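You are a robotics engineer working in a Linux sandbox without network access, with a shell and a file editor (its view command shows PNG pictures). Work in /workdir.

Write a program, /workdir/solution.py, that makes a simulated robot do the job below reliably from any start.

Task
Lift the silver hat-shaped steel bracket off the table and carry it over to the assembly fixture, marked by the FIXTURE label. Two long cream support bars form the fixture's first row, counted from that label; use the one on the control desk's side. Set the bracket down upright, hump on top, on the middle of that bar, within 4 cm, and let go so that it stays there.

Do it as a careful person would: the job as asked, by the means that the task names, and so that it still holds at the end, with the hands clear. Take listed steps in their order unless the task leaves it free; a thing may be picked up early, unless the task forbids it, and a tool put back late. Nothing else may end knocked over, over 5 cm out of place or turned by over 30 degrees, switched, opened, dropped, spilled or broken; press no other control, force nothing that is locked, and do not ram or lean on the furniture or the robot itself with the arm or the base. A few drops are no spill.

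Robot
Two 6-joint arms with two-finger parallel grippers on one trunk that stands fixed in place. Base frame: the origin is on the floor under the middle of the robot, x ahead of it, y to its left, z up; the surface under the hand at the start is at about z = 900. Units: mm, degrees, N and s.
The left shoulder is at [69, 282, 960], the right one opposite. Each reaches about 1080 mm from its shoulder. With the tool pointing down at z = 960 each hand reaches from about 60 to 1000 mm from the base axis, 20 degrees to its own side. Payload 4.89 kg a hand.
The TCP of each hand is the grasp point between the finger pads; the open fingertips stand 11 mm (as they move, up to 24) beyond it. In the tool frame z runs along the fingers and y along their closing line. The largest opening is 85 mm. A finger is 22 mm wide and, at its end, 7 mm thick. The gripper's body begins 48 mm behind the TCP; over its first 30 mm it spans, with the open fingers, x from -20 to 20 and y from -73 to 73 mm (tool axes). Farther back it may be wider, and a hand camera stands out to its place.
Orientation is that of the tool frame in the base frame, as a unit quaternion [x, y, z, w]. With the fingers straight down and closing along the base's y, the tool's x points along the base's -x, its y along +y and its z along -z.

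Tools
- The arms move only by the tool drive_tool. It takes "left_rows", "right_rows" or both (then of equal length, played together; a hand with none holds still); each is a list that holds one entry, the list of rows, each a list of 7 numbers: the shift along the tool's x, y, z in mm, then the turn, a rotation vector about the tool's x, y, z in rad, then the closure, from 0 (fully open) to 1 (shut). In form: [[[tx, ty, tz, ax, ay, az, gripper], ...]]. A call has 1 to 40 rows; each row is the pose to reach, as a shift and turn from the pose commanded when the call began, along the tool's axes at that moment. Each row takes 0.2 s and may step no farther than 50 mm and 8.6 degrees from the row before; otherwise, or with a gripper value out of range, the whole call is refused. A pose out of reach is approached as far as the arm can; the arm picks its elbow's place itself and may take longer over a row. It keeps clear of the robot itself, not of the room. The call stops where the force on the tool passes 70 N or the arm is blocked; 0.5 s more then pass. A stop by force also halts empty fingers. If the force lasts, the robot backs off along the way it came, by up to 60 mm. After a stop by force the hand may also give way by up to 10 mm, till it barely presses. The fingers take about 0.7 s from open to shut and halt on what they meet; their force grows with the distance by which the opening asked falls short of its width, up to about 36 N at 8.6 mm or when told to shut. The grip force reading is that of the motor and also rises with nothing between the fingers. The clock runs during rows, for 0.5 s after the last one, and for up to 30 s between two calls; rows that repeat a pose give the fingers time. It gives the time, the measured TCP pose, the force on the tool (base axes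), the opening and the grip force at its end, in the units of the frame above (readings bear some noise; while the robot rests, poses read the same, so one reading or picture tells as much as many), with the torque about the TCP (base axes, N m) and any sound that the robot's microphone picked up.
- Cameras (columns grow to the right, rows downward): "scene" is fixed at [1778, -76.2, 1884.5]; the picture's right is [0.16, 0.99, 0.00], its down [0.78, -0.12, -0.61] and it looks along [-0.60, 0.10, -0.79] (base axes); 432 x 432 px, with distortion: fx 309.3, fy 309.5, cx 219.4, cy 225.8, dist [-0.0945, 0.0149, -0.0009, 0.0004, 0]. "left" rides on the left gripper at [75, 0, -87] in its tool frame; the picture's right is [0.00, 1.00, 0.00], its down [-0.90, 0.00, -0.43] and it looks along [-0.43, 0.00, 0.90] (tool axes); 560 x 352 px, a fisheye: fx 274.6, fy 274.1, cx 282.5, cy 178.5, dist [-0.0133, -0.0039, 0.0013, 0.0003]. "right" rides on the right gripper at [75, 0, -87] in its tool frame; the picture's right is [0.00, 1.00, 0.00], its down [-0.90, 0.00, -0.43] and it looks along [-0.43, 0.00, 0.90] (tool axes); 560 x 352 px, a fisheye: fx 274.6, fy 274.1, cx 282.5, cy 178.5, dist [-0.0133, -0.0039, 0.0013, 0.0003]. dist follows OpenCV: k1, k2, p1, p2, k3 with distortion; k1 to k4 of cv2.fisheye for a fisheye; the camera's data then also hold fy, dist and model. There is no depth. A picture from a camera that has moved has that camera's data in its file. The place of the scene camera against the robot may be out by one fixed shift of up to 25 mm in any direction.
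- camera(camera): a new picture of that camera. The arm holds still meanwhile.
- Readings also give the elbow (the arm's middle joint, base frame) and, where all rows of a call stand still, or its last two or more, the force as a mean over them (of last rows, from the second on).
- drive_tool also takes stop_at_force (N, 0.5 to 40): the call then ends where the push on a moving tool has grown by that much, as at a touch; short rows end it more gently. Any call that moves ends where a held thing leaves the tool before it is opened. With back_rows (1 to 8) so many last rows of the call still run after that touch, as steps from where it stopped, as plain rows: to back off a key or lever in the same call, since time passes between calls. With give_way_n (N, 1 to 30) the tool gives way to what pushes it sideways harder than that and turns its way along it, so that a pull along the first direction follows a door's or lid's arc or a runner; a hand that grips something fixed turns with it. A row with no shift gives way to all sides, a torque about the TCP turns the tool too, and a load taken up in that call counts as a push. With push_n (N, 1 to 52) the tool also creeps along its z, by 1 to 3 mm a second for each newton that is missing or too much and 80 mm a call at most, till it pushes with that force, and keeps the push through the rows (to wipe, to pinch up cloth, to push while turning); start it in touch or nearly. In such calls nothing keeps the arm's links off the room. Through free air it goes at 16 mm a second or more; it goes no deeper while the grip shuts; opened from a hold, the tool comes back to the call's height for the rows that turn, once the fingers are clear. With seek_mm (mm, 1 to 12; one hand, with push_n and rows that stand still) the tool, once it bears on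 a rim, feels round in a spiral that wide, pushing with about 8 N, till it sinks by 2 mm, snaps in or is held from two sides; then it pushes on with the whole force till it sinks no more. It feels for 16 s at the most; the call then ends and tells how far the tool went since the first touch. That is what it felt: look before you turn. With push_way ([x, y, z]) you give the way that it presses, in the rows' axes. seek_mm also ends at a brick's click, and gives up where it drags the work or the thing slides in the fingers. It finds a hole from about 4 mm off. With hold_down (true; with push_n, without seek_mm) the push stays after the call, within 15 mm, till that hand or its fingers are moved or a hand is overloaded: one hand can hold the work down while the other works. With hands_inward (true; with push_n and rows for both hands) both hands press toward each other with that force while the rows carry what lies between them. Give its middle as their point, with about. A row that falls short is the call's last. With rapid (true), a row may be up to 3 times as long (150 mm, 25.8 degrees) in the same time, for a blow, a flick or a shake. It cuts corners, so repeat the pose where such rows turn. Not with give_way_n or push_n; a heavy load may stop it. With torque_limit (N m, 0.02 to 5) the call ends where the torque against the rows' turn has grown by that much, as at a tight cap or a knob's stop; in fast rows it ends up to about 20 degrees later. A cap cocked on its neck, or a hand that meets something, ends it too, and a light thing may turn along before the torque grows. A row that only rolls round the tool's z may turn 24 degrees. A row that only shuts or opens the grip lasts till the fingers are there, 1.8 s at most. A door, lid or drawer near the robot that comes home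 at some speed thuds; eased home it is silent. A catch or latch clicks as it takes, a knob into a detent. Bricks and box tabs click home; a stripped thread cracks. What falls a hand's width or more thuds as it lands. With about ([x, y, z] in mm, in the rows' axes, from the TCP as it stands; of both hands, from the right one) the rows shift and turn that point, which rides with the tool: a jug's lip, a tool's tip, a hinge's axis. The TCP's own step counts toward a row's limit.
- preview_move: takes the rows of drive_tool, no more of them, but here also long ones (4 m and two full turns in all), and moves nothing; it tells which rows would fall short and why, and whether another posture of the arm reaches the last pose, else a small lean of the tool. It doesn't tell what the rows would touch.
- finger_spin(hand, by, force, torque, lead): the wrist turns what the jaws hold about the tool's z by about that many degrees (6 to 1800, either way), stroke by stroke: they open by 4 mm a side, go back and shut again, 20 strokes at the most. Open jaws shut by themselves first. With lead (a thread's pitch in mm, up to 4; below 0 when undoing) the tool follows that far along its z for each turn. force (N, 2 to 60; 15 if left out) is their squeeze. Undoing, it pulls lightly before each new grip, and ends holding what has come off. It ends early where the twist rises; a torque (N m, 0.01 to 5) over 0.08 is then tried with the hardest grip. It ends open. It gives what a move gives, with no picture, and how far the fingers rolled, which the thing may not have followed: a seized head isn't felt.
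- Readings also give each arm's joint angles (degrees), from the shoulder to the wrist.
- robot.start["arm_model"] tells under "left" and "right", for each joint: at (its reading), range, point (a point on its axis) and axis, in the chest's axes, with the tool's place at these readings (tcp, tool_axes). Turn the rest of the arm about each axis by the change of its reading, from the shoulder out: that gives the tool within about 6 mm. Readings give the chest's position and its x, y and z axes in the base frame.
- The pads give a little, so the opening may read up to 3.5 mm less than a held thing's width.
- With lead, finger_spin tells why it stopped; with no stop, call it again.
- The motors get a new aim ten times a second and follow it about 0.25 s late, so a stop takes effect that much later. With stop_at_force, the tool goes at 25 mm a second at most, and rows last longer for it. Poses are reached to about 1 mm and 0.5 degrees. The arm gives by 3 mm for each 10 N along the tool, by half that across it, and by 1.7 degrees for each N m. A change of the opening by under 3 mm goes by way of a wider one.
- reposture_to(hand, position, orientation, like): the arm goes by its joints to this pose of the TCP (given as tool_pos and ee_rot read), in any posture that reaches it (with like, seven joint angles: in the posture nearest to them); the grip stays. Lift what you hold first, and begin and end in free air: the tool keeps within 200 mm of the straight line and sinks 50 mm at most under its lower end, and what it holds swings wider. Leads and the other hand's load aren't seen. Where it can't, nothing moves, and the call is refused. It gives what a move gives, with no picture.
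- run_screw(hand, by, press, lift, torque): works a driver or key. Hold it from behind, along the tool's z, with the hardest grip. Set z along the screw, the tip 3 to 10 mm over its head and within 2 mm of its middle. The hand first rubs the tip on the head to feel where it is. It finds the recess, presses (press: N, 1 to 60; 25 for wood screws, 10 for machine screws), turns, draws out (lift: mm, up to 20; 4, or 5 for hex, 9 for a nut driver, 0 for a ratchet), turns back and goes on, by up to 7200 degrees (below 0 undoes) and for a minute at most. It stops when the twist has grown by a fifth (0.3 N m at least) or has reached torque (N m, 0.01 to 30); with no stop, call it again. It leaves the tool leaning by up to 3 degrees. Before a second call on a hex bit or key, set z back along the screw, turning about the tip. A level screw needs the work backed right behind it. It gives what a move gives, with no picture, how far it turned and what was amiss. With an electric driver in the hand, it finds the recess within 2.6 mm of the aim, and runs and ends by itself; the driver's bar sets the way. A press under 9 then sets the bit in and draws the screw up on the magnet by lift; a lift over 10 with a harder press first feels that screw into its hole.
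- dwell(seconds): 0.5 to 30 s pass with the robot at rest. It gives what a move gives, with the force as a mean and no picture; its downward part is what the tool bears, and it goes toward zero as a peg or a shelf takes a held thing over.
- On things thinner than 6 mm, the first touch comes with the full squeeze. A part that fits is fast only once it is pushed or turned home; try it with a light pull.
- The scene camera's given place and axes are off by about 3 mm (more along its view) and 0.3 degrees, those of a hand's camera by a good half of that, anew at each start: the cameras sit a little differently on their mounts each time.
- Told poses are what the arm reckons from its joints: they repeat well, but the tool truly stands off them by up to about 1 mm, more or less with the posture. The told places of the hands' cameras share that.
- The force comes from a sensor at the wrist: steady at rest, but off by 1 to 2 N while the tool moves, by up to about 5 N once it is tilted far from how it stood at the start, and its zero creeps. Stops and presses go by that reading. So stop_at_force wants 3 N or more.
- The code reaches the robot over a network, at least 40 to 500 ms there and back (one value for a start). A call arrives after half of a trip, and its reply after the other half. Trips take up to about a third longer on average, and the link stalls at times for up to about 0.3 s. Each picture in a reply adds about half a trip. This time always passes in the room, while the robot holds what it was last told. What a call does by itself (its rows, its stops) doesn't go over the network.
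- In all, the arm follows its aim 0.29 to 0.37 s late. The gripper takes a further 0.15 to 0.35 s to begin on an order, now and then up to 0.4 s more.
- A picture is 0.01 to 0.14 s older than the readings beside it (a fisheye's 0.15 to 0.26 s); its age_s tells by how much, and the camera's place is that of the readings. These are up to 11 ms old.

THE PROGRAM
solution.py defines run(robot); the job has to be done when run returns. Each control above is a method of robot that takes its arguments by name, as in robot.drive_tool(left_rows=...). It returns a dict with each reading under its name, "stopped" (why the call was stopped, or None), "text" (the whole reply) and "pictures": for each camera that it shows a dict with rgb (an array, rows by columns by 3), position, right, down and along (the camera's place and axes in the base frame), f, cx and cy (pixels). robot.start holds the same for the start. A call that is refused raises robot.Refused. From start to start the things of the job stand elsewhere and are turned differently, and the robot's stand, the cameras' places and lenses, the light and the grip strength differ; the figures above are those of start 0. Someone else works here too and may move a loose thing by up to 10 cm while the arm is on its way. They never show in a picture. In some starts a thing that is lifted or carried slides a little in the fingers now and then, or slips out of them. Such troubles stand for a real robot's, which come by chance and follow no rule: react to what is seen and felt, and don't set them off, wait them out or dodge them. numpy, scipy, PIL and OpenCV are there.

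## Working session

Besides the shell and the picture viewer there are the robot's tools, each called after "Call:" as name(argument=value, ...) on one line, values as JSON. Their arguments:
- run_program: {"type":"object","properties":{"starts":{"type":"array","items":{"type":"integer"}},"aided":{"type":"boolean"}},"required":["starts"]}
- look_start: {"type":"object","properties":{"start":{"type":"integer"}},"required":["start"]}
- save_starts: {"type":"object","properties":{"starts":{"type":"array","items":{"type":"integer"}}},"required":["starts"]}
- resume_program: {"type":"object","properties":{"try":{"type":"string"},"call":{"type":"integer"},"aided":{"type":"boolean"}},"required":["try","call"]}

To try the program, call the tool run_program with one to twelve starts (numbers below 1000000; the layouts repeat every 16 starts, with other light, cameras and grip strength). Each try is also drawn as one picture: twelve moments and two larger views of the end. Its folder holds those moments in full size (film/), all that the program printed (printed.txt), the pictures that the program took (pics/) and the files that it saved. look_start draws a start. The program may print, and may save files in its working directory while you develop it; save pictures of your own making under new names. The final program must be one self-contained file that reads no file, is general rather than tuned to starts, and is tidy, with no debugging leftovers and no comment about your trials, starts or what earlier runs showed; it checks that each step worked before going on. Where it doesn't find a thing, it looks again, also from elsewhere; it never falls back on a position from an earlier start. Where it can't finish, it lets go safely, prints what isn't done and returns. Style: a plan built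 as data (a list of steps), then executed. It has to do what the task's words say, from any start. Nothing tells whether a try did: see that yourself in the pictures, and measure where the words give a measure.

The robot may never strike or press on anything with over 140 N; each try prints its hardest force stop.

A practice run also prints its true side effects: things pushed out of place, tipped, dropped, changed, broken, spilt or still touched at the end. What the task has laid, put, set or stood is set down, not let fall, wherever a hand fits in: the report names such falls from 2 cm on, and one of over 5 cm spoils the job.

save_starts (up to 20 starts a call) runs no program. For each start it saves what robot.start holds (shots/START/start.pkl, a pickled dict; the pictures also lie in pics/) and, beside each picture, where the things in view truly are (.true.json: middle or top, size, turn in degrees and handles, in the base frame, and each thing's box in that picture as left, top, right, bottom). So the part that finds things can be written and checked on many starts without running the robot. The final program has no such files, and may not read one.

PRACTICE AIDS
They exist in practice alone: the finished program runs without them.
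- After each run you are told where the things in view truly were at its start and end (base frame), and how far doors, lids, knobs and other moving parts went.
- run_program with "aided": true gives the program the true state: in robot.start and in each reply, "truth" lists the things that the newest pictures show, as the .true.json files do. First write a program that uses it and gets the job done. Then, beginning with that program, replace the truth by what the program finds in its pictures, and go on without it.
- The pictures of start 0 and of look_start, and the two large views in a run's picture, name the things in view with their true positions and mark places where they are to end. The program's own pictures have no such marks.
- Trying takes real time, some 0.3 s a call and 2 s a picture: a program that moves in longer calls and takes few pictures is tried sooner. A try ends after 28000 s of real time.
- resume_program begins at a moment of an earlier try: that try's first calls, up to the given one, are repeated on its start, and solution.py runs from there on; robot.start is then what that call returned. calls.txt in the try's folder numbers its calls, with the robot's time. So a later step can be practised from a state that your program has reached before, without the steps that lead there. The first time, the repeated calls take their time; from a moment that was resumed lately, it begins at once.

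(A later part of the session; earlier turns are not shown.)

View /workdir/runs/019_start109/film.png

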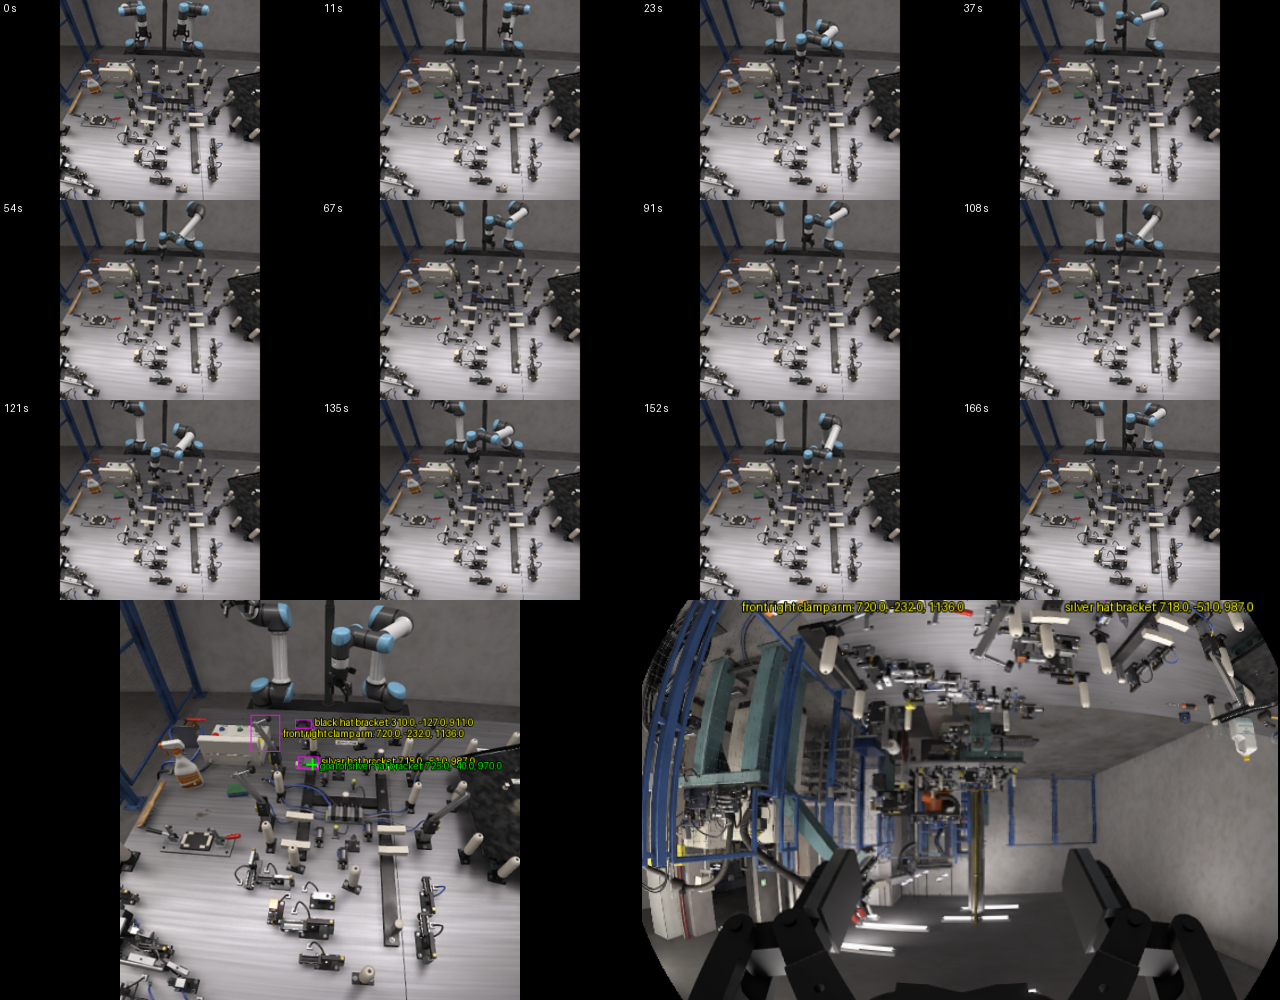

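View /workdir/runs/019_start104/film.png

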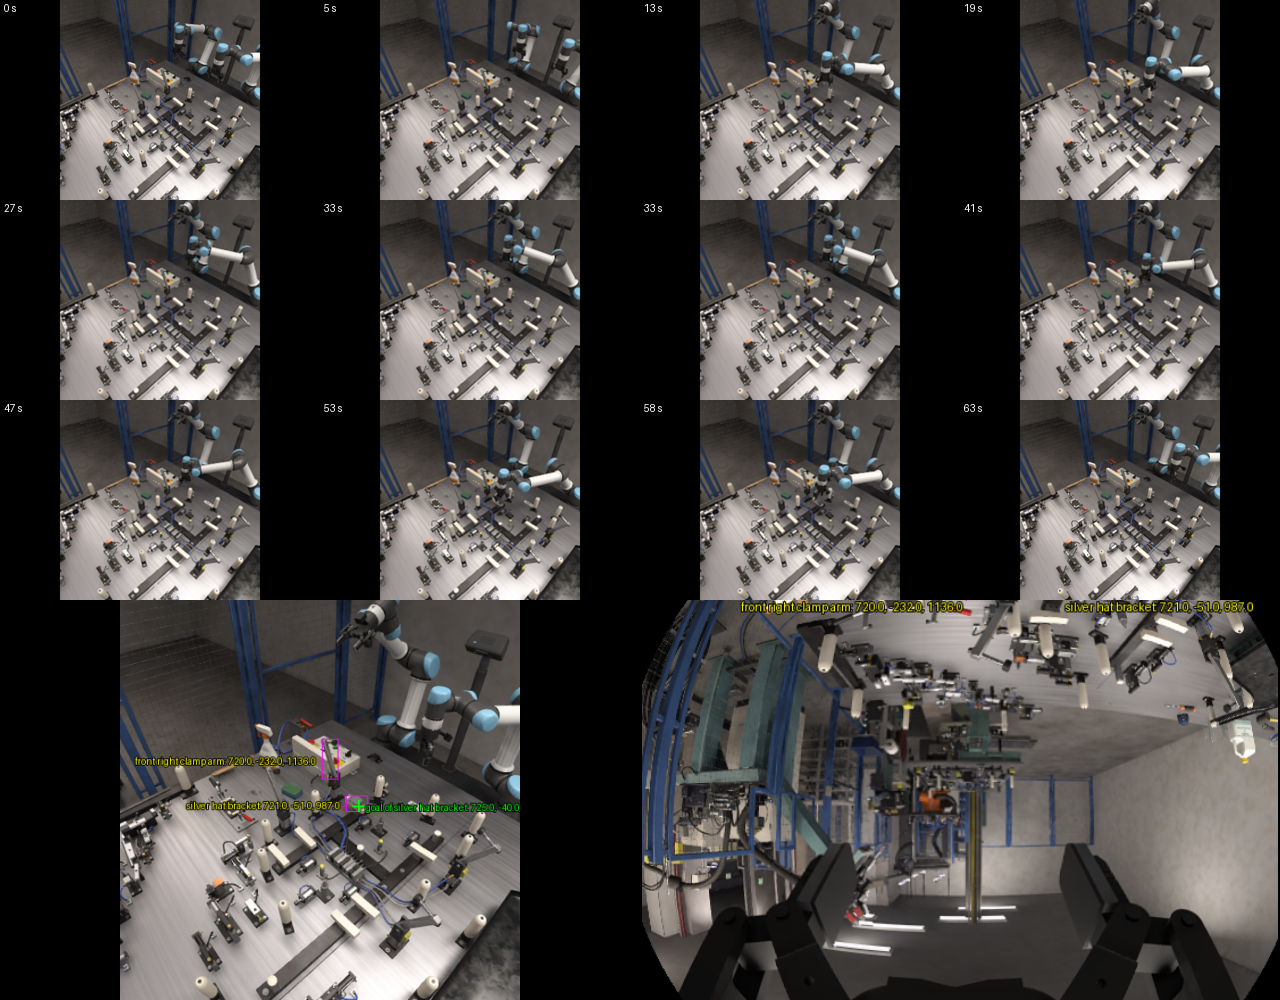

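Call:
run_program(starts=[5008,5009,5010,5011,77012,77013,77014,77015,431096,431097,431098,431099])

```text
start 5008: the program ran to its end; ended at 54 s after 44 calls; force stops 0; side effects: none; picture: runs/020_start5008/film.png
truly, at the start (base frame, mm): silver hat bracket middle [400.0, 250.0, 911.0], turned 5.0 degrees; assembly fixture top [1070.0, 180.0, 970.0], turned -90.0 degrees; front left clamp arm middle [770.0, 542.0, 1136.0], turned to 115.0 degrees (shut 0.0, open 115.0); black hat bracket middle [360.0, -37.0, 911.0], turned -90.0 degrees; fixture clamp switch middle [533.0, -290.0, 988.0], turned to 0.0 degrees (shut 0.0, open 90.0); main switch middle [625.0, -290.0, 988.0], turned to 90.0 degrees (shut 0.0, open 90.0); front right clamp arm middle [770.0, -183.0, 1136.0], turned to 115.0 degrees (shut 0.0, open 115.0); gun test button middle [533.0, -390.0, 983.0], slid to -0.0 (shut 0.0, open 4.0)
truly, at the end (base frame, mm): silver hat bracket middle [770.0, -7.0, 987.0], turned -90.0 degrees; assembly fixture top [1070.0, 180.0, 970.0], turned -90.0 degrees; black hat bracket middle [360.0, -37.0, 911.0], turned -90.0 degrees; front right clamp arm middle [770.0, -183.0, 1136.0], turned to 115.0 degrees (shut 0.0, open 115.0)
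truly, parts that move: front left clamp arm turns from 0 (shut) to 115 (open) degrees: 115 at the start, 115 to 115 on the way, 115 at the end; fixture clamp switch turns from 0 (shut) to 90 (open) degrees: 0 at the start, 0 to 0 on the way, 0 at the end; main switch turns from 0 (shut) to 90 (open) degrees: 90 at the start, 90 to 90 on the way, 90 at the end; front right clamp arm turns from 0 (shut) to 115 (open) degrees: 115 at the start, 115 to 115 on the way, 115 at the end; gun test button slides from 0 (shut) to 4 (open) mm: -0 at the start, -0 to -0 on the way, -0 at the end; far clamp switch turns from 0 (shut) to 90 (open) degrees: 90 at the start, 90 to 90 on the way, 90 at the end; emergency stop button slides from 0 (shut) to 8 (open) mm: 0 at the start, 0 to 0 on the way, 0 at the end; reset button slides from 0 (shut) to 4 (open) mm: -0 at the start, -0 to -0 on the way, -0 at the end
The bracket stands upright on the bar, 3 mm from its middle.
Done.

start 5009: the program ran to its end; ended at 60 s after 43 calls; force stops 0; side effects: none; picture: runs/020_start5009/film.png
truly, at the start (base frame, mm): silver hat bracket middle [297.0, 197.0, 911.0], turned -76.0 degrees; assembly fixture top [1070.0, 180.0, 970.0], turned -90.0 degrees; black hat bracket middle [360.0, -60.0, 911.0], turned -90.0 degrees; fixture clamp switch middle [533.0, -290.0, 988.0], turned to 0.0 degrees (shut 0.0, open 90.0); front left clamp arm middle [770.0, 542.0, 1136.0], turned to 115.0 degrees (shut 0.0, open 115.0); front right clamp arm middle [770.0, -183.0, 1136.0], turned to 115.0 degrees (shut 0.0, open 115.0); main switch middle [625.0, -290.0, 988.0], turned to 90.0 degrees (shut 0.0, open 90.0); gun test button middle [533.0, -390.0, 983.0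], slid to -0.0 (shut 0.0, open 4.0); far clamp switch middle [625.0, -390.0, 988.0], turned to 90.0 degrees (shut 0.0, open 90.0)
truly, at the end (base frame, mm): silver hat bracket middle [771.0, -3.0, 987.0], turned -90.0 degrees; assembly fixture top [1070.0, 180.0, 970.0], turned -90.0 degrees; black hat bracket middle [360.0, -60.0, 911.0], turned -90.0 degrees; front right clamp arm middle [770.0, -183.0, 1136.0], turned to 115.0 degrees (shut 0.0, open 115.0)
truly, parts that move: fixture clamp switch turns from 0 (shut) to 90 (open) degrees: 0 at the start, 0 to 0 on the way, 0 at the end; front left clamp arm turns from 0 (shut) to 115 (open) degrees: 115 at the start, 115 to 115 on the way, 115 at the end; front right clamp arm turns from 0 (shut) to 115 (open) degrees: 115 at the start, 115 to 115 on the way, 115 at the end; main switch turns from 0 (shut) to 90 (open) degrees: 90 at the start, 90 to 90 on the way, 90 at the end; gun test button slides from 0 (shut) to 4 (open) mm: -0 at the start, -0 to -0 on the way, -0 at the end; far clamp switch turns from 0 (shut) to 90 (open) degrees: 90 at the start, 90 to 90 on the way, 90 at the end; emergency stop button slides from 0 (shut) to 8 (open) mm: 0 at the start, 0 to 0 on the way, 0 at the end; reset button slides from 0 (shut) to 4 (open) mm: -0 at the start, -0 to -0 on the way, -0 at the end
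The bracket stands upright on the bar, 2 mm from its middle.
Done.

start 5010: the program ran to its end; ended at 58 s after 43 calls; force stops 0; side effects: none; picture: runs/020_start5010/film.png
truly, at the start (base frame, mm): silver hat bracket middle [401.0, -93.0, 911.0], turned -91.0 degrees; assembly fixture top [1020.0, 80.0, 970.0], turned -90.0 degrees; front right clamp arm middle [720.0, -283.0, 1136.0], turned to 115.0 degrees (shut 0.0, open 115.0); main switch middle [575.0, -390.0, 988.0], turned to 90.0 degrees (shut 0.0, open 90.0); fixture clamp switch middle [483.0, -390.0, 988.0], turned to 0.0 degrees (shut 0.0, open 90.0); far clamp switch middle [575.0, -490.0, 988.0], turned to 90.0 degrees (shut 0.0, open 90.0); gun test button middle [483.0, -490.0, 983.0], slid to -0.0 (shut 0.0, open 4.0); emergency stop button middle [575.0, -590.0, 1001.0], slid to 0.0 (shut 0.0, open 8.0); black hat bracket middle [369.0, -220.0, 911.0], turned -90.0 degrees; reset button middle [483.0, -590.0, 983.0], slid to -0.0 (shut 0.0, open 4.0); air valve lever middle [530.0, -691.0, 1069.0], turned to 90.0 degrees (shut 0.0, open 90.0); sponge middle [850.0, -420.0, 916.0]; front left clamp arm middle [720.0, 442.0, 1136.0], turned to 115.0 degrees (shut 0.0, open 115.0)
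truly, at the end (base frame, mm): silver hat bracket middle [721.0, -103.0, 987.0], turned -90.0 degrees; assembly fixture top [1020.0, 80.0, 970.0], turned -90.0 degrees; black hat bracket middle [369.0, -220.0, 911.0], turned -90.0 degrees; front right clamp arm middle [720.0, -283.0, 1136.0], turned to 115.0 degrees (shut 0.0, open 115.0)
truly, parts that move: front right clamp arm turns from 0 (shut) to 115 (open) degrees: 115 at the start, 115 to 115 on the way, 115 at the end; main switch turns from 0 (shut) to 90 (open) degrees: 90 at the start, 90 to 90 on the way, 90 at the end; fixture clamp switch turns from 0 (shut) to 90 (open) degrees: 0 at the start, 0 to 0 on the way, 0 at the end; far clamp switch turns from 0 (shut) to 90 (open) degrees: 90 at the start, 90 to 90 on the way, 90 at the end; gun test button slides from 0 (shut) to 4 (open) mm: -0 at the start, -0 to -0 on the way, -0 at the end; emergency stop button slides from 0 (shut) to 8 (open) mm: 0 at the start, 0 to 0 on the way, 0 at the end; reset button slides from 0 (shut) to 4 (open) mm: -0 at the start, -0 to -0 on the way, -0 at the end; air valve lever turns from 0 (shut) to 90 (open) degrees: 90 at the start, 90 to 90 on the way, 90 at the end
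The bracket stands upright on the bar, 2 mm from its middle.
Done.

start 5011: the program ran to its end; ended at 73 s after 58 calls; force stops 0; side effects: none; picture: runs/020_start5011/film.png
truly, at the start (base frame, mm): silver hat bracket middle [303.0, -37.0, 911.0], turned -115.0 degrees; assembly fixture top [1020.0, 130.0, 970.0], turned -90.0 degrees; front right clamp arm middle [720.0, -233.0, 1136.0], turned to 115.0 degrees (shut 0.0, open 115.0); fixture clamp switch middle [483.0, -340.0, 988.0], turned to 0.0 degrees (shut 0.0, open 90.0); main switch middle [575.0, -340.0, 988.0], turned to 90.0 degrees (shut 0.0, open 90.0); gun test button middle [483.0, -440.0, 983.0], slid to -0.0 (shut 0.0, open 4.0); far clamp switch middle [575.0, -440.0, 988.0], turned to 90.0 degrees (shut 0.0, open 90.0); front left clamp arm middle [720.0, 492.0, 1136.0], turned to 115.0 degrees (shut 0.0, open 115.0); black hat bracket middle [310.0, -237.0, 911.0], turned -90.0 degrees; emergency stop button middle [575.0, -540.0, 1001.0], slid to 0.0 (shut 0.0, open 8.0); reset button middle [483.0, -540.0, 983.0], slid to -0.0 (shut 0.0, open 4.0); air valve lever middle [530.0, -641.0, 1069.0], turned to 90.0 degrees (shut 0.0, open 90.0)
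truly, at the end (base frame, mm): silver hat bracket middle [720.0, -53.0, 987.0], turned -90.0 degrees; assembly fixture top [1020.0, 130.0, 970.0], turned -90.0 degrees; front right clamp arm middle [720.0, -233.0, 1136.0], turned to 115.0 degrees (shut 0.0, open 115.0); black hat bracket middle [310.0, -237.0, 911.0], turned -90.0 degrees
truly, parts that move: front right clamp arm turns from 0 (shut) to 115 (open) degrees: 115 at the start, 115 to 115 on the way, 115 at the end; fixture clamp switch turns from 0 (shut) to 90 (open) degrees: 0 at the start, 0 to 0 on the way, 0 at the end; main switch turns from 0 (shut) to 90 (open) degrees: 90 at the start, 90 to 90 on the way, 90 at the end; gun test button slides from 0 (shut) to 4 (open) mm: -0 at the start, -0 to -0 on the way, -0 at the end; far clamp switch turns from 0 (shut) to 90 (open) degrees: 90 at the start, 90 to 90 on the way, 90 at the end; front left clamp arm turns from 0 (shut) to 115 (open) degrees: 115 at the start, 115 to 115 on the way, 115 at the end; emergency stop button slides from 0 (shut) to 8 (open) mm: 0 at the start, 0 to 0 on the way, 0 at the end; reset button slides from 0 (shut) to 4 (open) mm: -0 at the start, -0 to -0 on the way, -0 at the end
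reach for the bracket: the bracket is no longer where it was
The bracket stands upright on the bar, 2 mm from its middle.
Done.

start 77012: the program ran to its end; ended at 161 s after 100 calls; force stops 0; side effects: none; picture: runs/020_start77012/film.png
truly, at the start (base frame, mm): silver hat bracket middle [225.0, 8.0, 911.0], turned -108.0 degrees; assembly fixture top [1020.0, 130.0, 970.0], turned -90.0 degrees; fixture clamp switch middle [483.0, -340.0, 988.0], turned to 0.0 degrees (shut 0.0, open 90.0); main switch middle [575.0, -340.0, 988.0], turned to 90.0 degrees (shut 0.0, open 90.0); front right clamp arm middle [720.0, -232.0, 1136.0], turned to 115.0 degrees (shut 0.0, open 115.0); gun test button middle [483.0, -440.0, 983.0], slid to -0.0 (shut 0.0, open 4.0); far clamp switch middle [575.0, -440.0, 988.0], turned to 90.0 degrees (shut 0.0, open 90.0); black hat bracket middle [310.0, -243.0, 911.0], turned -90.0 degrees; reset button middle [483.0, -540.0, 983.0], slid to -0.0 (shut 0.0, open 4.0); emergency stop button middle [575.0, -540.0, 1001.0], slid to 0.0 (shut 0.0, open 8.0); front left clamp arm middle [720.0, 492.0, 1136.0], turned to 115.0 degrees (shut 0.0, open 115.0); air valve lever middle [530.0, -641.0, 1069.0], turned to 90.0 degrees (shut 0.0, open 90.0); sponge middle [850.0, -370.0, 916.0]
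truly, at the end (base frame, mm): silver hat bracket middle [719.0, -56.0, 987.0], turned -90.0 degrees; assembly fixture top [1020.0, 130.0, 970.0], turned -90.0 degrees; front right clamp arm middle [720.0, -232.0, 1136.0], turned to 115.0 degrees (shut 0.0, open 115.0); black hat bracket middle [310.0, -243.0, 911.0], turned -90.0 degrees
truly, parts that move: fixture clamp switch turns from 0 (shut) to 90 (open) degrees: 0 at the start, 0 to 0 on the way, 0 at the end; main switch turns from 0 (shut) to 90 (open) degrees: 90 at the start, 90 to 90 on the way, 90 at the end; front right clamp arm turns from 0 (shut) to 115 (open) degrees: 115 at the start, 115 to 115 on the way, 115 at the end; gun test button slides from 0 (shut) to 4 (open) mm: -0 at the start, -0 to -0 on the way, -0 at the end; far clamp switch turns from 0 (shut) to 90 (open) degrees: 90 at the start, 90 to 90 on the way, 90 at the end; reset button slides from 0 (shut) to 4 (open) mm: -0 at the start, -0 to -0 on the way, -0 at the end; emergency stop button slides from 0 (shut) to 8 (open) mm: 0 at the start, 0 to 0 on the way, 0 at the end; front left clamp arm turns from 0 (shut) to 115 (open) degrees: 115 at the start, 115 to 115 on the way, 115 at the end
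reach for the bracket: the bracket is no longer where it was
carry the bracket: stopped in row 8 (left hand): the held thing left the tool; the commanded pose is now the measured one
carry the bracket: stopped in row 11 (left hand): the held thing left the tool; the commanded pose is now the measured one
The bracket stands upright on the bar, 2 mm from its middle.
Done.

start 77013: the program ran to its end; ended at 71 s after 59 calls; force stops 0; side effects: none; picture: runs/020_start77013/film.png
truly, at the start (base frame, mm): silver hat bracket middle [218.0, -16.0, 911.0], turned 44.0 degrees; assembly fixture top [1020.0, 130.0, 970.0], turned -90.0 degrees; fixture clamp switch middle [483.0, -340.0, 988.0], turned to 0.0 degrees (shut 0.0, open 90.0); front right clamp arm middle [720.0, -233.0, 1136.0], turned to 115.0 degrees (shut 0.0, open 115.0); main switch middle [575.0, -340.0, 988.0], turned to 90.0 degrees (shut 0.0, open 90.0); front left clamp arm middle [720.0, 492.0, 1136.0], turned to 115.0 degrees (shut 0.0, open 115.0); gun test button middle [483.0, -440.0, 983.0], slid to -0.0 (shut 0.0, open 4.0); black hat bracket middle [310.0, -54.0, 911.0], turned -90.0 degrees; far clamp switch middle [575.0, -440.0, 988.0], turned to 90.0 degrees (shut 0.0, open 90.0); reset button middle [483.0, -540.0, 983.0], slid to -0.0 (shut 0.0, open 4.0); emergency stop button middle [575.0, -540.0, 1001.0], slid to 0.0 (shut 0.0, open 8.0)
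truly, at the end (base frame, mm): silver hat bracket middle [721.0, -52.0, 987.0], turned 91.0 degrees; assembly fixture top [1020.0, 130.0, 970.0], turned -90.0 degrees; black hat bracket middle [310.0, -54.0, 911.0], turned -90.0 degrees; front right clamp arm middle [720.0, -233.0, 1136.0], turned to 115.0 degrees (shut 0.0, open 115.0)
truly, parts that move: fixture clamp switch turns from 0 (shut) to 90 (open) degrees: 0 at the start, 0 to 0 on the way, 0 at the end; front right clamp arm turns from 0 (shut) to 115 (open) degrees: 115 at the start, 115 to 115 on the way, 115 at the end; main switch turns from 0 (shut) to 90 (open) degrees: 90 at the start, 90 to 90 on the way, 90 at the end; front left clamp arm turns from 0 (shut) to 115 (open) degrees: 115 at the start, 115 to 115 on the way, 115 at the end; gun test button slides from 0 (shut) to 4 (open) mm: -0 at the start, -0 to -0 on the way, -0 at the end; far clamp switch turns from 0 (shut) to 90 (open) degrees: 90 at the start, 90 to 90 on the way, 90 at the end; reset button slides from 0 (shut) to 4 (open) mm: -0 at the start, -0 to -0 on the way, -0 at the end; emergency stop button slides from 0 (shut) to 8 (open) mm: 0 at the start, 0 to 0 on the way, 0 at the end
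reach for the bracket: the bracket is no longer where it was
The bracket stands upright on the bar, 3 mm from its middle.
Done.

start 77014: the program ran to its end; ended at 57 s after 43 calls; force stops 0; side effects: none; picture: runs/020_start77014/film.png
truly, at the start (base frame, mm): silver hat bracket middle [273.0, 104.0, 911.0], turned -61.0 degrees; assembly fixture top [1020.0, 180.0, 970.0], turned -90.0 degrees; fixture clamp switch middle [483.0, -290.0, 988.0], turned to 0.0 degrees (shut 0.0, open 90.0); front right clamp arm middle [720.0, -182.0, 1136.0], turned to 115.0 degrees (shut 0.0, open 115.0); main switch middle [575.0, -290.0, 988.0], turned to 90.0 degrees (shut 0.0, open 90.0); black hat bracket middle [384.0, -120.0, 911.0], turned -90.0 degrees; gun test button middle [483.0, -390.0, 983.0], slid to -0.0 (shut 0.0, open 4.0); far clamp switch middle [575.0, -390.0, 988.0], turned to 90.0 degrees (shut 0.0, open 90.0); front left clamp arm middle [720.0, 542.0, 1136.0], turned to 115.0 degrees (shut 0.0, open 115.0); reset button middle [483.0, -490.0, 983.0], slid to -0.0 (shut 0.0, open 4.0); emergency stop button middle [575.0, -490.0, 1001.0], slid to 0.0 (shut 0.0, open 8.0)
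truly, at the end (base frame, mm): silver hat bracket middle [720.0, -6.0, 987.0], turned -90.0 degrees; assembly fixture top [1020.0, 180.0, 970.0], turned -90.0 degrees; black hat bracket middle [384.0, -120.0, 911.0], turned -90.0 degrees; front right clamp arm middle [720.0, -182.0, 1136.0], turned to 115.0 degrees (shut 0.0, open 115.0)
truly, parts that move: fixture clamp switch turns from 0 (shut) to 90 (open) degrees: 0 at the start, 0 to 0 on the way, 0 at the end; front right clamp arm turns from 0 (shut) to 115 (open) degrees: 115 at the start, 115 to 115 on the way, 115 at the end; main switch turns from 0 (shut) to 90 (open) degrees: 90 at the start, 90 to 90 on the way, 90 at the end; gun test button slides from 0 (shut) to 4 (open) mm: -0 at the start, -0 to -0 on the way, -0 at the end; far clamp switch turns from 0 (shut) to 90 (open) degrees: 90 at the start, 90 to 90 on the way, 90 at the end; front left clamp arm turns from 0 (shut) to 115 (open) degrees: 115 at the start, 115 to 115 on the way, 115 at the end; reset button slides from 0 (shut) to 4 (open) mm: -0 at the start, -0 to -0 on the way, -0 at the end; emergency stop button slides from 0 (shut) to 8 (open) mm: 0 at the start, 0 to 0 on the way, 0 at the end
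The bracket stands upright on the bar, 2 mm from its middle.
Done.

start 77015: the program ran to its end; ended at 68 s after 43 calls; force stops 0; side effects: none; picture: runs/020_start77015/film.png
truly, at the start (base frame, mm): silver hat bracket middle [414.0, 7.0, 911.0], turned 149.0 degrees; assembly fixture top [1020.0, 130.0, 970.0], turned -90.0 degrees; front right clamp arm middle [720.0, -233.0, 1136.0], turned to 115.0 degrees (shut 0.0, open 115.0); main switch middle [575.0, -340.0, 988.0], turned to 90.0 degrees (shut 0.0, open 90.0); fixture clamp switch middle [483.0, -340.0, 988.0], turned to 0.0 degrees (shut 0.0, open 90.0); far clamp switch middle [575.0, -440.0, 988.0], turned to 90.0 degrees (shut 0.0, open 90.0); gun test button middle [483.0, -440.0, 983.0], slid to -0.0 (shut 0.0, open 4.0); emergency stop button middle [575.0, -540.0, 1001.0], slid to 0.0 (shut 0.0, open 8.0); reset button middle [483.0, -540.0, 983.0], slid to -0.0 (shut 0.0, open 4.0); air valve lever middle [530.0, -641.0, 1069.0], turned to 90.0 degrees (shut 0.0, open 90.0); sponge middle [850.0, -370.0, 916.0]; front left clamp arm middle [720.0, 492.0, 1136.0], turned to 115.0 degrees (shut 0.0, open 115.0); black hat bracket middle [310.0, -39.0, 911.0], turned -90.0 degrees
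truly, at the end (base frame, mm): silver hat bracket middle [720.0, -56.0, 987.0], turned 90.0 degrees; assembly fixture top [1020.0, 130.0, 970.0], turned -90.0 degrees; black hat bracket middle [310.0, -39.0, 911.0], turned -90.0 degrees; front right clamp arm middle [720.0, -233.0, 1136.0], turned to 115.0 degrees (shut 0.0, open 115.0)
truly, parts that move: front right clamp arm turns from 0 (shut) to 115 (open) degrees: 115 at the start, 115 to 115 on the way, 115 at the end; main switch turns from 0 (shut) to 90 (open) degrees: 90 at the start, 90 to 90 on the way, 90 at the end; fixture clamp switch turns from 0 (shut) to 90 (open) degrees: 0 at the start, 0 to 0 on the way, 0 at the end; far clamp switch turns from 0 (shut) to 90 (open) degrees: 90 at the start, 90 to 90 on the way, 90 at the end; gun test button slides from 0 (shut) to 4 (open) mm: -0 at the start, -0 to -0 on the way, -0 at the end; emergency stop button slides from 0 (shut) to 8 (open) mm: 0 at the start, 0 to 0 on the way, 0 at the end; reset button slides from 0 (shut) to 4 (open) mm: -0 at the start, -0 to -0 on the way, -0 at the end; air valve lever turns from 0 (shut) to 90 (open) degrees: 90 at the start, 90 to 90 on the way, 90 at the end
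The bracket stands upright on the bar, 2 mm from its middle.
Done.

start 431096: the program ran to its end; ended at 77 s after 58 calls; force stops 0; side effects: none; picture: runs/020_start431096/film.png
truly, at the start (base frame, mm): silver hat bracket middle [408.0, -255.0, 911.0], turned 76.0 degrees; assembly fixture top [1020.0, 130.0, 970.0], turned -90.0 degrees; main switch middle [575.0, -340.0, 988.0], turned to 90.0 degrees (shut 0.0, open 90.0); far clamp switch middle [575.0, -440.0, 988.0], turned to 90.0 degrees (shut 0.0, open 90.0); fixture clamp switch middle [483.0, -340.0, 988.0], turned to 0.0 degrees (shut 0.0, open 90.0); gun test button middle [483.0, -440.0, 983.0], slid to -0.0 (shut 0.0, open 4.0); front right clamp arm middle [720.0, -233.0, 1136.0], turned to 115.0 degrees (shut 0.0, open 115.0); emergency stop button middle [575.0, -540.0, 1001.0], slid to 0.0 (shut 0.0, open 8.0); reset button middle [483.0, -540.0, 983.0], slid to -0.0 (shut 0.0, open 4.0); air valve lever middle [530.0, -641.0, 1069.0], turned to 90.0 degrees (shut 0.0, open 90.0); black hat bracket middle [310.0, -289.0, 911.0], turned -90.0 degrees; gauge needle middle [488.0, -737.0, 1032.0], turned to 27.1 degrees (shut -135.0, open 135.0); degreaser bottle middle [820.0, -610.0, 1035.0], turned 110.0 degrees; sponge middle [850.0, -370.0, 916.0]
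truly, at the end (base frame, mm): silver hat bracket middle [717.0, -53.0, 987.0], turned 90.0 degrees; assembly fixture top [1020.0, 130.0, 970.0], turned -90.0 degrees; front right clamp arm middle [720.0, -233.0, 1136.0], turned to 115.0 degrees (shut 0.0, open 115.0)
truly, parts that move: main switch turns from 0 (shut) to 90 (open) degrees: 90 at the start, 90 to 90 on the way, 90 at the end; far clamp switch turns from 0 (shut) to 90 (open) degrees: 90 at the start, 90 to 90 on the way, 90 at the end; fixture clamp switch turns from 0 (shut) to 90 (open) degrees: 0 at the start, 0 to 0 on the way, 0 at the end; gun test button slides from 0 (shut) to 4 (open) mm: -0 at the start, -0 to -0 on the way, -0 at the end; front right clamp arm turns from 0 (shut) to 115 (open) degrees: 115 at the start, 115 to 115 on the way, 115 at the end; emergency stop button slides from 0 (shut) to 8 (open) mm: 0 at the start, 0 to 0 on the way, 0 at the end; reset button slides from 0 (shut) to 4 (open) mm: -0 at the start, -0 to -0 on the way, -0 at the end; air valve lever turns from 0 (shut) to 90 (open) degrees: 90 at the start, 90 to 90 on the way, 90 at the end
reach for the bracket: the bracket is no longer where it was
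The bracket stands upright on the bar, 3 mm from its middle.
Done.

start 431097: the program ran to its end; ended at 53 s after 44 calls; force stops 0; side effects: none; picture: runs/020_start431097/film.png
truly, at the start (base frame, mm): silver hat bracket middle [205.0, -54.0, 911.0], turned -138.0 degrees; assembly fixture top [1020.0, 130.0, 970.0], turned -90.0 degrees; fixture clamp switch middle [483.0, -340.0, 988.0], turned to 0.0 degrees (shut 0.0, open 90.0); front right clamp arm middle [720.0, -233.0, 1136.0], turned to 115.0 degrees (shut 0.0, open 115.0); main switch middle [575.0, -340.0, 988.0], turned to 90.0 degrees (shut 0.0, open 90.0); gun test button middle [483.0, -440.0, 983.0], slid to -0.0 (shut 0.0, open 4.0); black hat bracket middle [310.0, -304.0, 911.0], turned -90.0 degrees; far clamp switch middle [575.0, -440.0, 988.0], turned to 90.0 degrees (shut 0.0, open 90.0); reset button middle [483.0, -540.0, 983.0], slid to -0.0 (shut 0.0, open 4.0); emergency stop button middle [575.0, -540.0, 1001.0], slid to 0.0 (shut 0.0, open 8.0); front left clamp arm middle [720.0, 492.0, 1136.0], turned to 115.0 degrees (shut 0.0, open 115.0)
truly, at the end (base frame, mm): silver hat bracket middle [719.0, -56.0, 987.0], turned 90.0 degrees; assembly fixture top [1020.0, 130.0, 970.0], turned -90.0 degrees; front right clamp arm middle [720.0, -233.0, 1136.0], turned to 115.0 degrees (shut 0.0, open 115.0)
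truly, parts that move: fixture clamp switch turns from 0 (shut) to 90 (open) degrees: 0 at the start, 0 to 0 on the way, 0 at the end; front right clamp arm turns from 0 (shut) to 115 (open) degrees: 115 at the start, 115 to 115 on the way, 115 at the end; main switch turns from 0 (shut) to 90 (open) degrees: 90 at the start, 90 to 90 on the way, 90 at the end; gun test button slides from 0 (shut) to 4 (open) mm: -0 at the start, -0 to -0 on the way, -0 at the end; far clamp switch turns from 0 (shut) to 90 (open) degrees: 90 at the start, 90 to 90 on the way, 90 at the end; reset button slides from 0 (shut) to 4 (open) mm: -0 at the start, -0 to -0 on the way, -0 at the end; emergency stop button slides from 0 (shut) to 8 (open) mm: 0 at the start, 0 to 0 on the way, 0 at the end; front left clamp arm turns from 0 (shut) to 115 (open) degrees: 115 at the start, 115 to 115 on the way, 115 at the end
The bracket stands upright on the bar, 2 mm from its middle.
Done.

start 431098: the program ran to its end; ended at 58 s after 49 calls; force stops 0; side effects: none; picture: runs/020_start431098/film.png
truly, at the start (base frame, mm): silver hat bracket middle [370.0, 76.0, 911.0], turned -39.0 degrees; assembly fixture top [1020.0, 130.0, 970.0], turned -90.0 degrees; front right clamp arm middle [720.0, -233.0, 1136.0], turned to 115.0 degrees (shut 0.0, open 115.0); fixture clamp switch middle [483.0, -340.0, 988.0], turned to 0.0 degrees (shut 0.0, open 90.0); main switch middle [575.0, -340.0, 988.0], turned to 90.0 degrees (shut 0.0, open 90.0); far clamp switch middle [575.0, -440.0, 988.0], turned to 90.0 degrees (shut 0.0, open 90.0); gun test button middle [483.0, -440.0, 983.0], slid to -0.0 (shut 0.0, open 4.0); black hat bracket middle [310.0, -32.0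, 911.0], turned -90.0 degrees; emergency stop button middle [575.0, -540.0, 1001.0], slid to 0.0 (shut 0.0, open 8.0); reset button middle [483.0, -540.0, 983.0], slid to -0.0 (shut 0.0, open 4.0); front left clamp arm middle [720.0, 492.0, 1136.0], turned to 115.0 degrees (shut 0.0, open 115.0); sponge middle [850.0, -370.0, 916.0]
truly, at the end (base frame, mm): silver hat bracket middle [721.0, -54.0, 987.0], turned -90.0 degrees; assembly fixture top [1020.0, 130.0, 970.0], turned -90.0 degrees; black hat bracket middle [310.0, -32.0, 911.0], turned -90.0 degrees; front right clamp arm middle [720.0, -233.0, 1136.0], turned to 115.0 degrees (shut 0.0, open 115.0)
truly, parts that move: front right clamp arm turns from 0 (shut) to 115 (open) degrees: 115 at the start, 115 to 115 on the way, 115 at the end; fixture clamp switch turns from 0 (shut) to 90 (open) degrees: 0 at the start, 0 to 0 on the way, 0 at the end; main switch turns from 0 (shut) to 90 (open) degrees: 90 at the start, 90 to 90 on the way, 90 at the end; far clamp switch turns from 0 (shut) to 90 (open) degrees: 90 at the start, 90 to 90 on the way, 90 at the end; gun test button slides from 0 (shut) to 4 (open) mm: -0 at the start, -0 to -0 on the way, -0 at the end; emergency stop button slides from 0 (shut) to 8 (open) mm: 0 at the start, 0 to 0 on the way, 0 at the end; reset button slides from 0 (shut) to 4 (open) mm: -0 at the start, -0 to -0 on the way, -0 at the end; front left clamp arm turns from 0 (shut) to 115 (open) degrees: 115 at the start, 115 to 115 on the way, 115 at the end
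The bracket stands upright on the bar, 2 mm from its middle.
Done.

start 431099: the program ran to its end; ended at 75 s after 58 calls; force stops 0; side effects: none; picture: runs/020_start431099/film.png
truly, at the start (base frame, mm): silver hat bracket middle [355.0, -81.0, 911.0], turned 161.0 degrees; assembly fixture top [1020.0, 130.0, 970.0], turned -90.0 degrees; fixture clamp switch middle [483.0, -340.0, 988.0], turned to 0.0 degrees (shut 0.0, open 90.0); main switch middle [575.0, -340.0, 988.0], turned to 90.0 degrees (shut 0.0, open 90.0); front right clamp arm middle [720.0, -232.0, 1136.0], turned to 115.0 degrees (shut 0.0, open 115.0); gun test button middle [483.0, -440.0, 983.0], slid to -0.0 (shut 0.0, open 4.0); far clamp switch middle [575.0, -440.0, 988.0], turned to 90.0 degrees (shut 0.0, open 90.0); reset button middle [483.0, -540.0, 983.0], slid to -0.0 (shut 0.0, open 4.0); emergency stop button middle [575.0, -540.0, 1001.0], slid to 0.0 (shut 0.0, open 8.0); front left clamp arm middle [720.0, 492.0, 1136.0], turned to 115.0 degrees (shut 0.0, open 115.0); air valve lever middle [530.0, -641.0, 1069.0], turned to 90.0 degrees (shut 0.0, open 90.0); black hat bracket middle [232.0, -170.0, 911.0], turned -90.0 degrees
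truly, at the end (base frame, mm): silver hat bracket middle [721.0, -59.0, 987.0], turned 91.0 degrees; assembly fixture top [1020.0, 130.0, 970.0], turned -90.0 degrees; front right clamp arm middle [720.0, -232.0, 1136.0], turned to 115.0 degrees (shut 0.0, open 115.0); black hat bracket middle [232.0, -170.0, 911.0], turned -90.0 degrees
truly, parts that move: fixture clamp switch turns from 0 (shut) to 90 (open) degrees: 0 at the start, 0 to 0 on the way, 0 at the end; main switch turns from 0 (shut) to 90 (open) degrees: 90 at the start, 90 to 90 on the way, 90 at the end; front right clamp arm turns from 0 (shut) to 115 (open) degrees: 115 at the start, 115 to 115 on the way, 115 at the end; gun test button slides from 0 (shut) to 4 (open) mm: -0 at the start, -0 to -0 on the way, -0 at the end; far clamp switch turns from 0 (shut) to 90 (open) degrees: 90 at the start, 90 to 90 on the way, 90 at the end; reset button slides from 0 (shut) to 4 (open) mm: -0 at the start, -0 to -0 on the way, -0 at the end; emergency stop button slides from 0 (shut) to 8 (open) mm: 0 at the start, 0 to 0 on the way, 0 at the end; front left clamp arm turns from 0 (shut) to 115 (open) degrees: 115 at the start, 115 to 115 on the way, 115 at the end
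reach for the bracket: the bracket is no longer where it was
The bracket stands upright on the bar, 3 mm from its middle.
Done.
```

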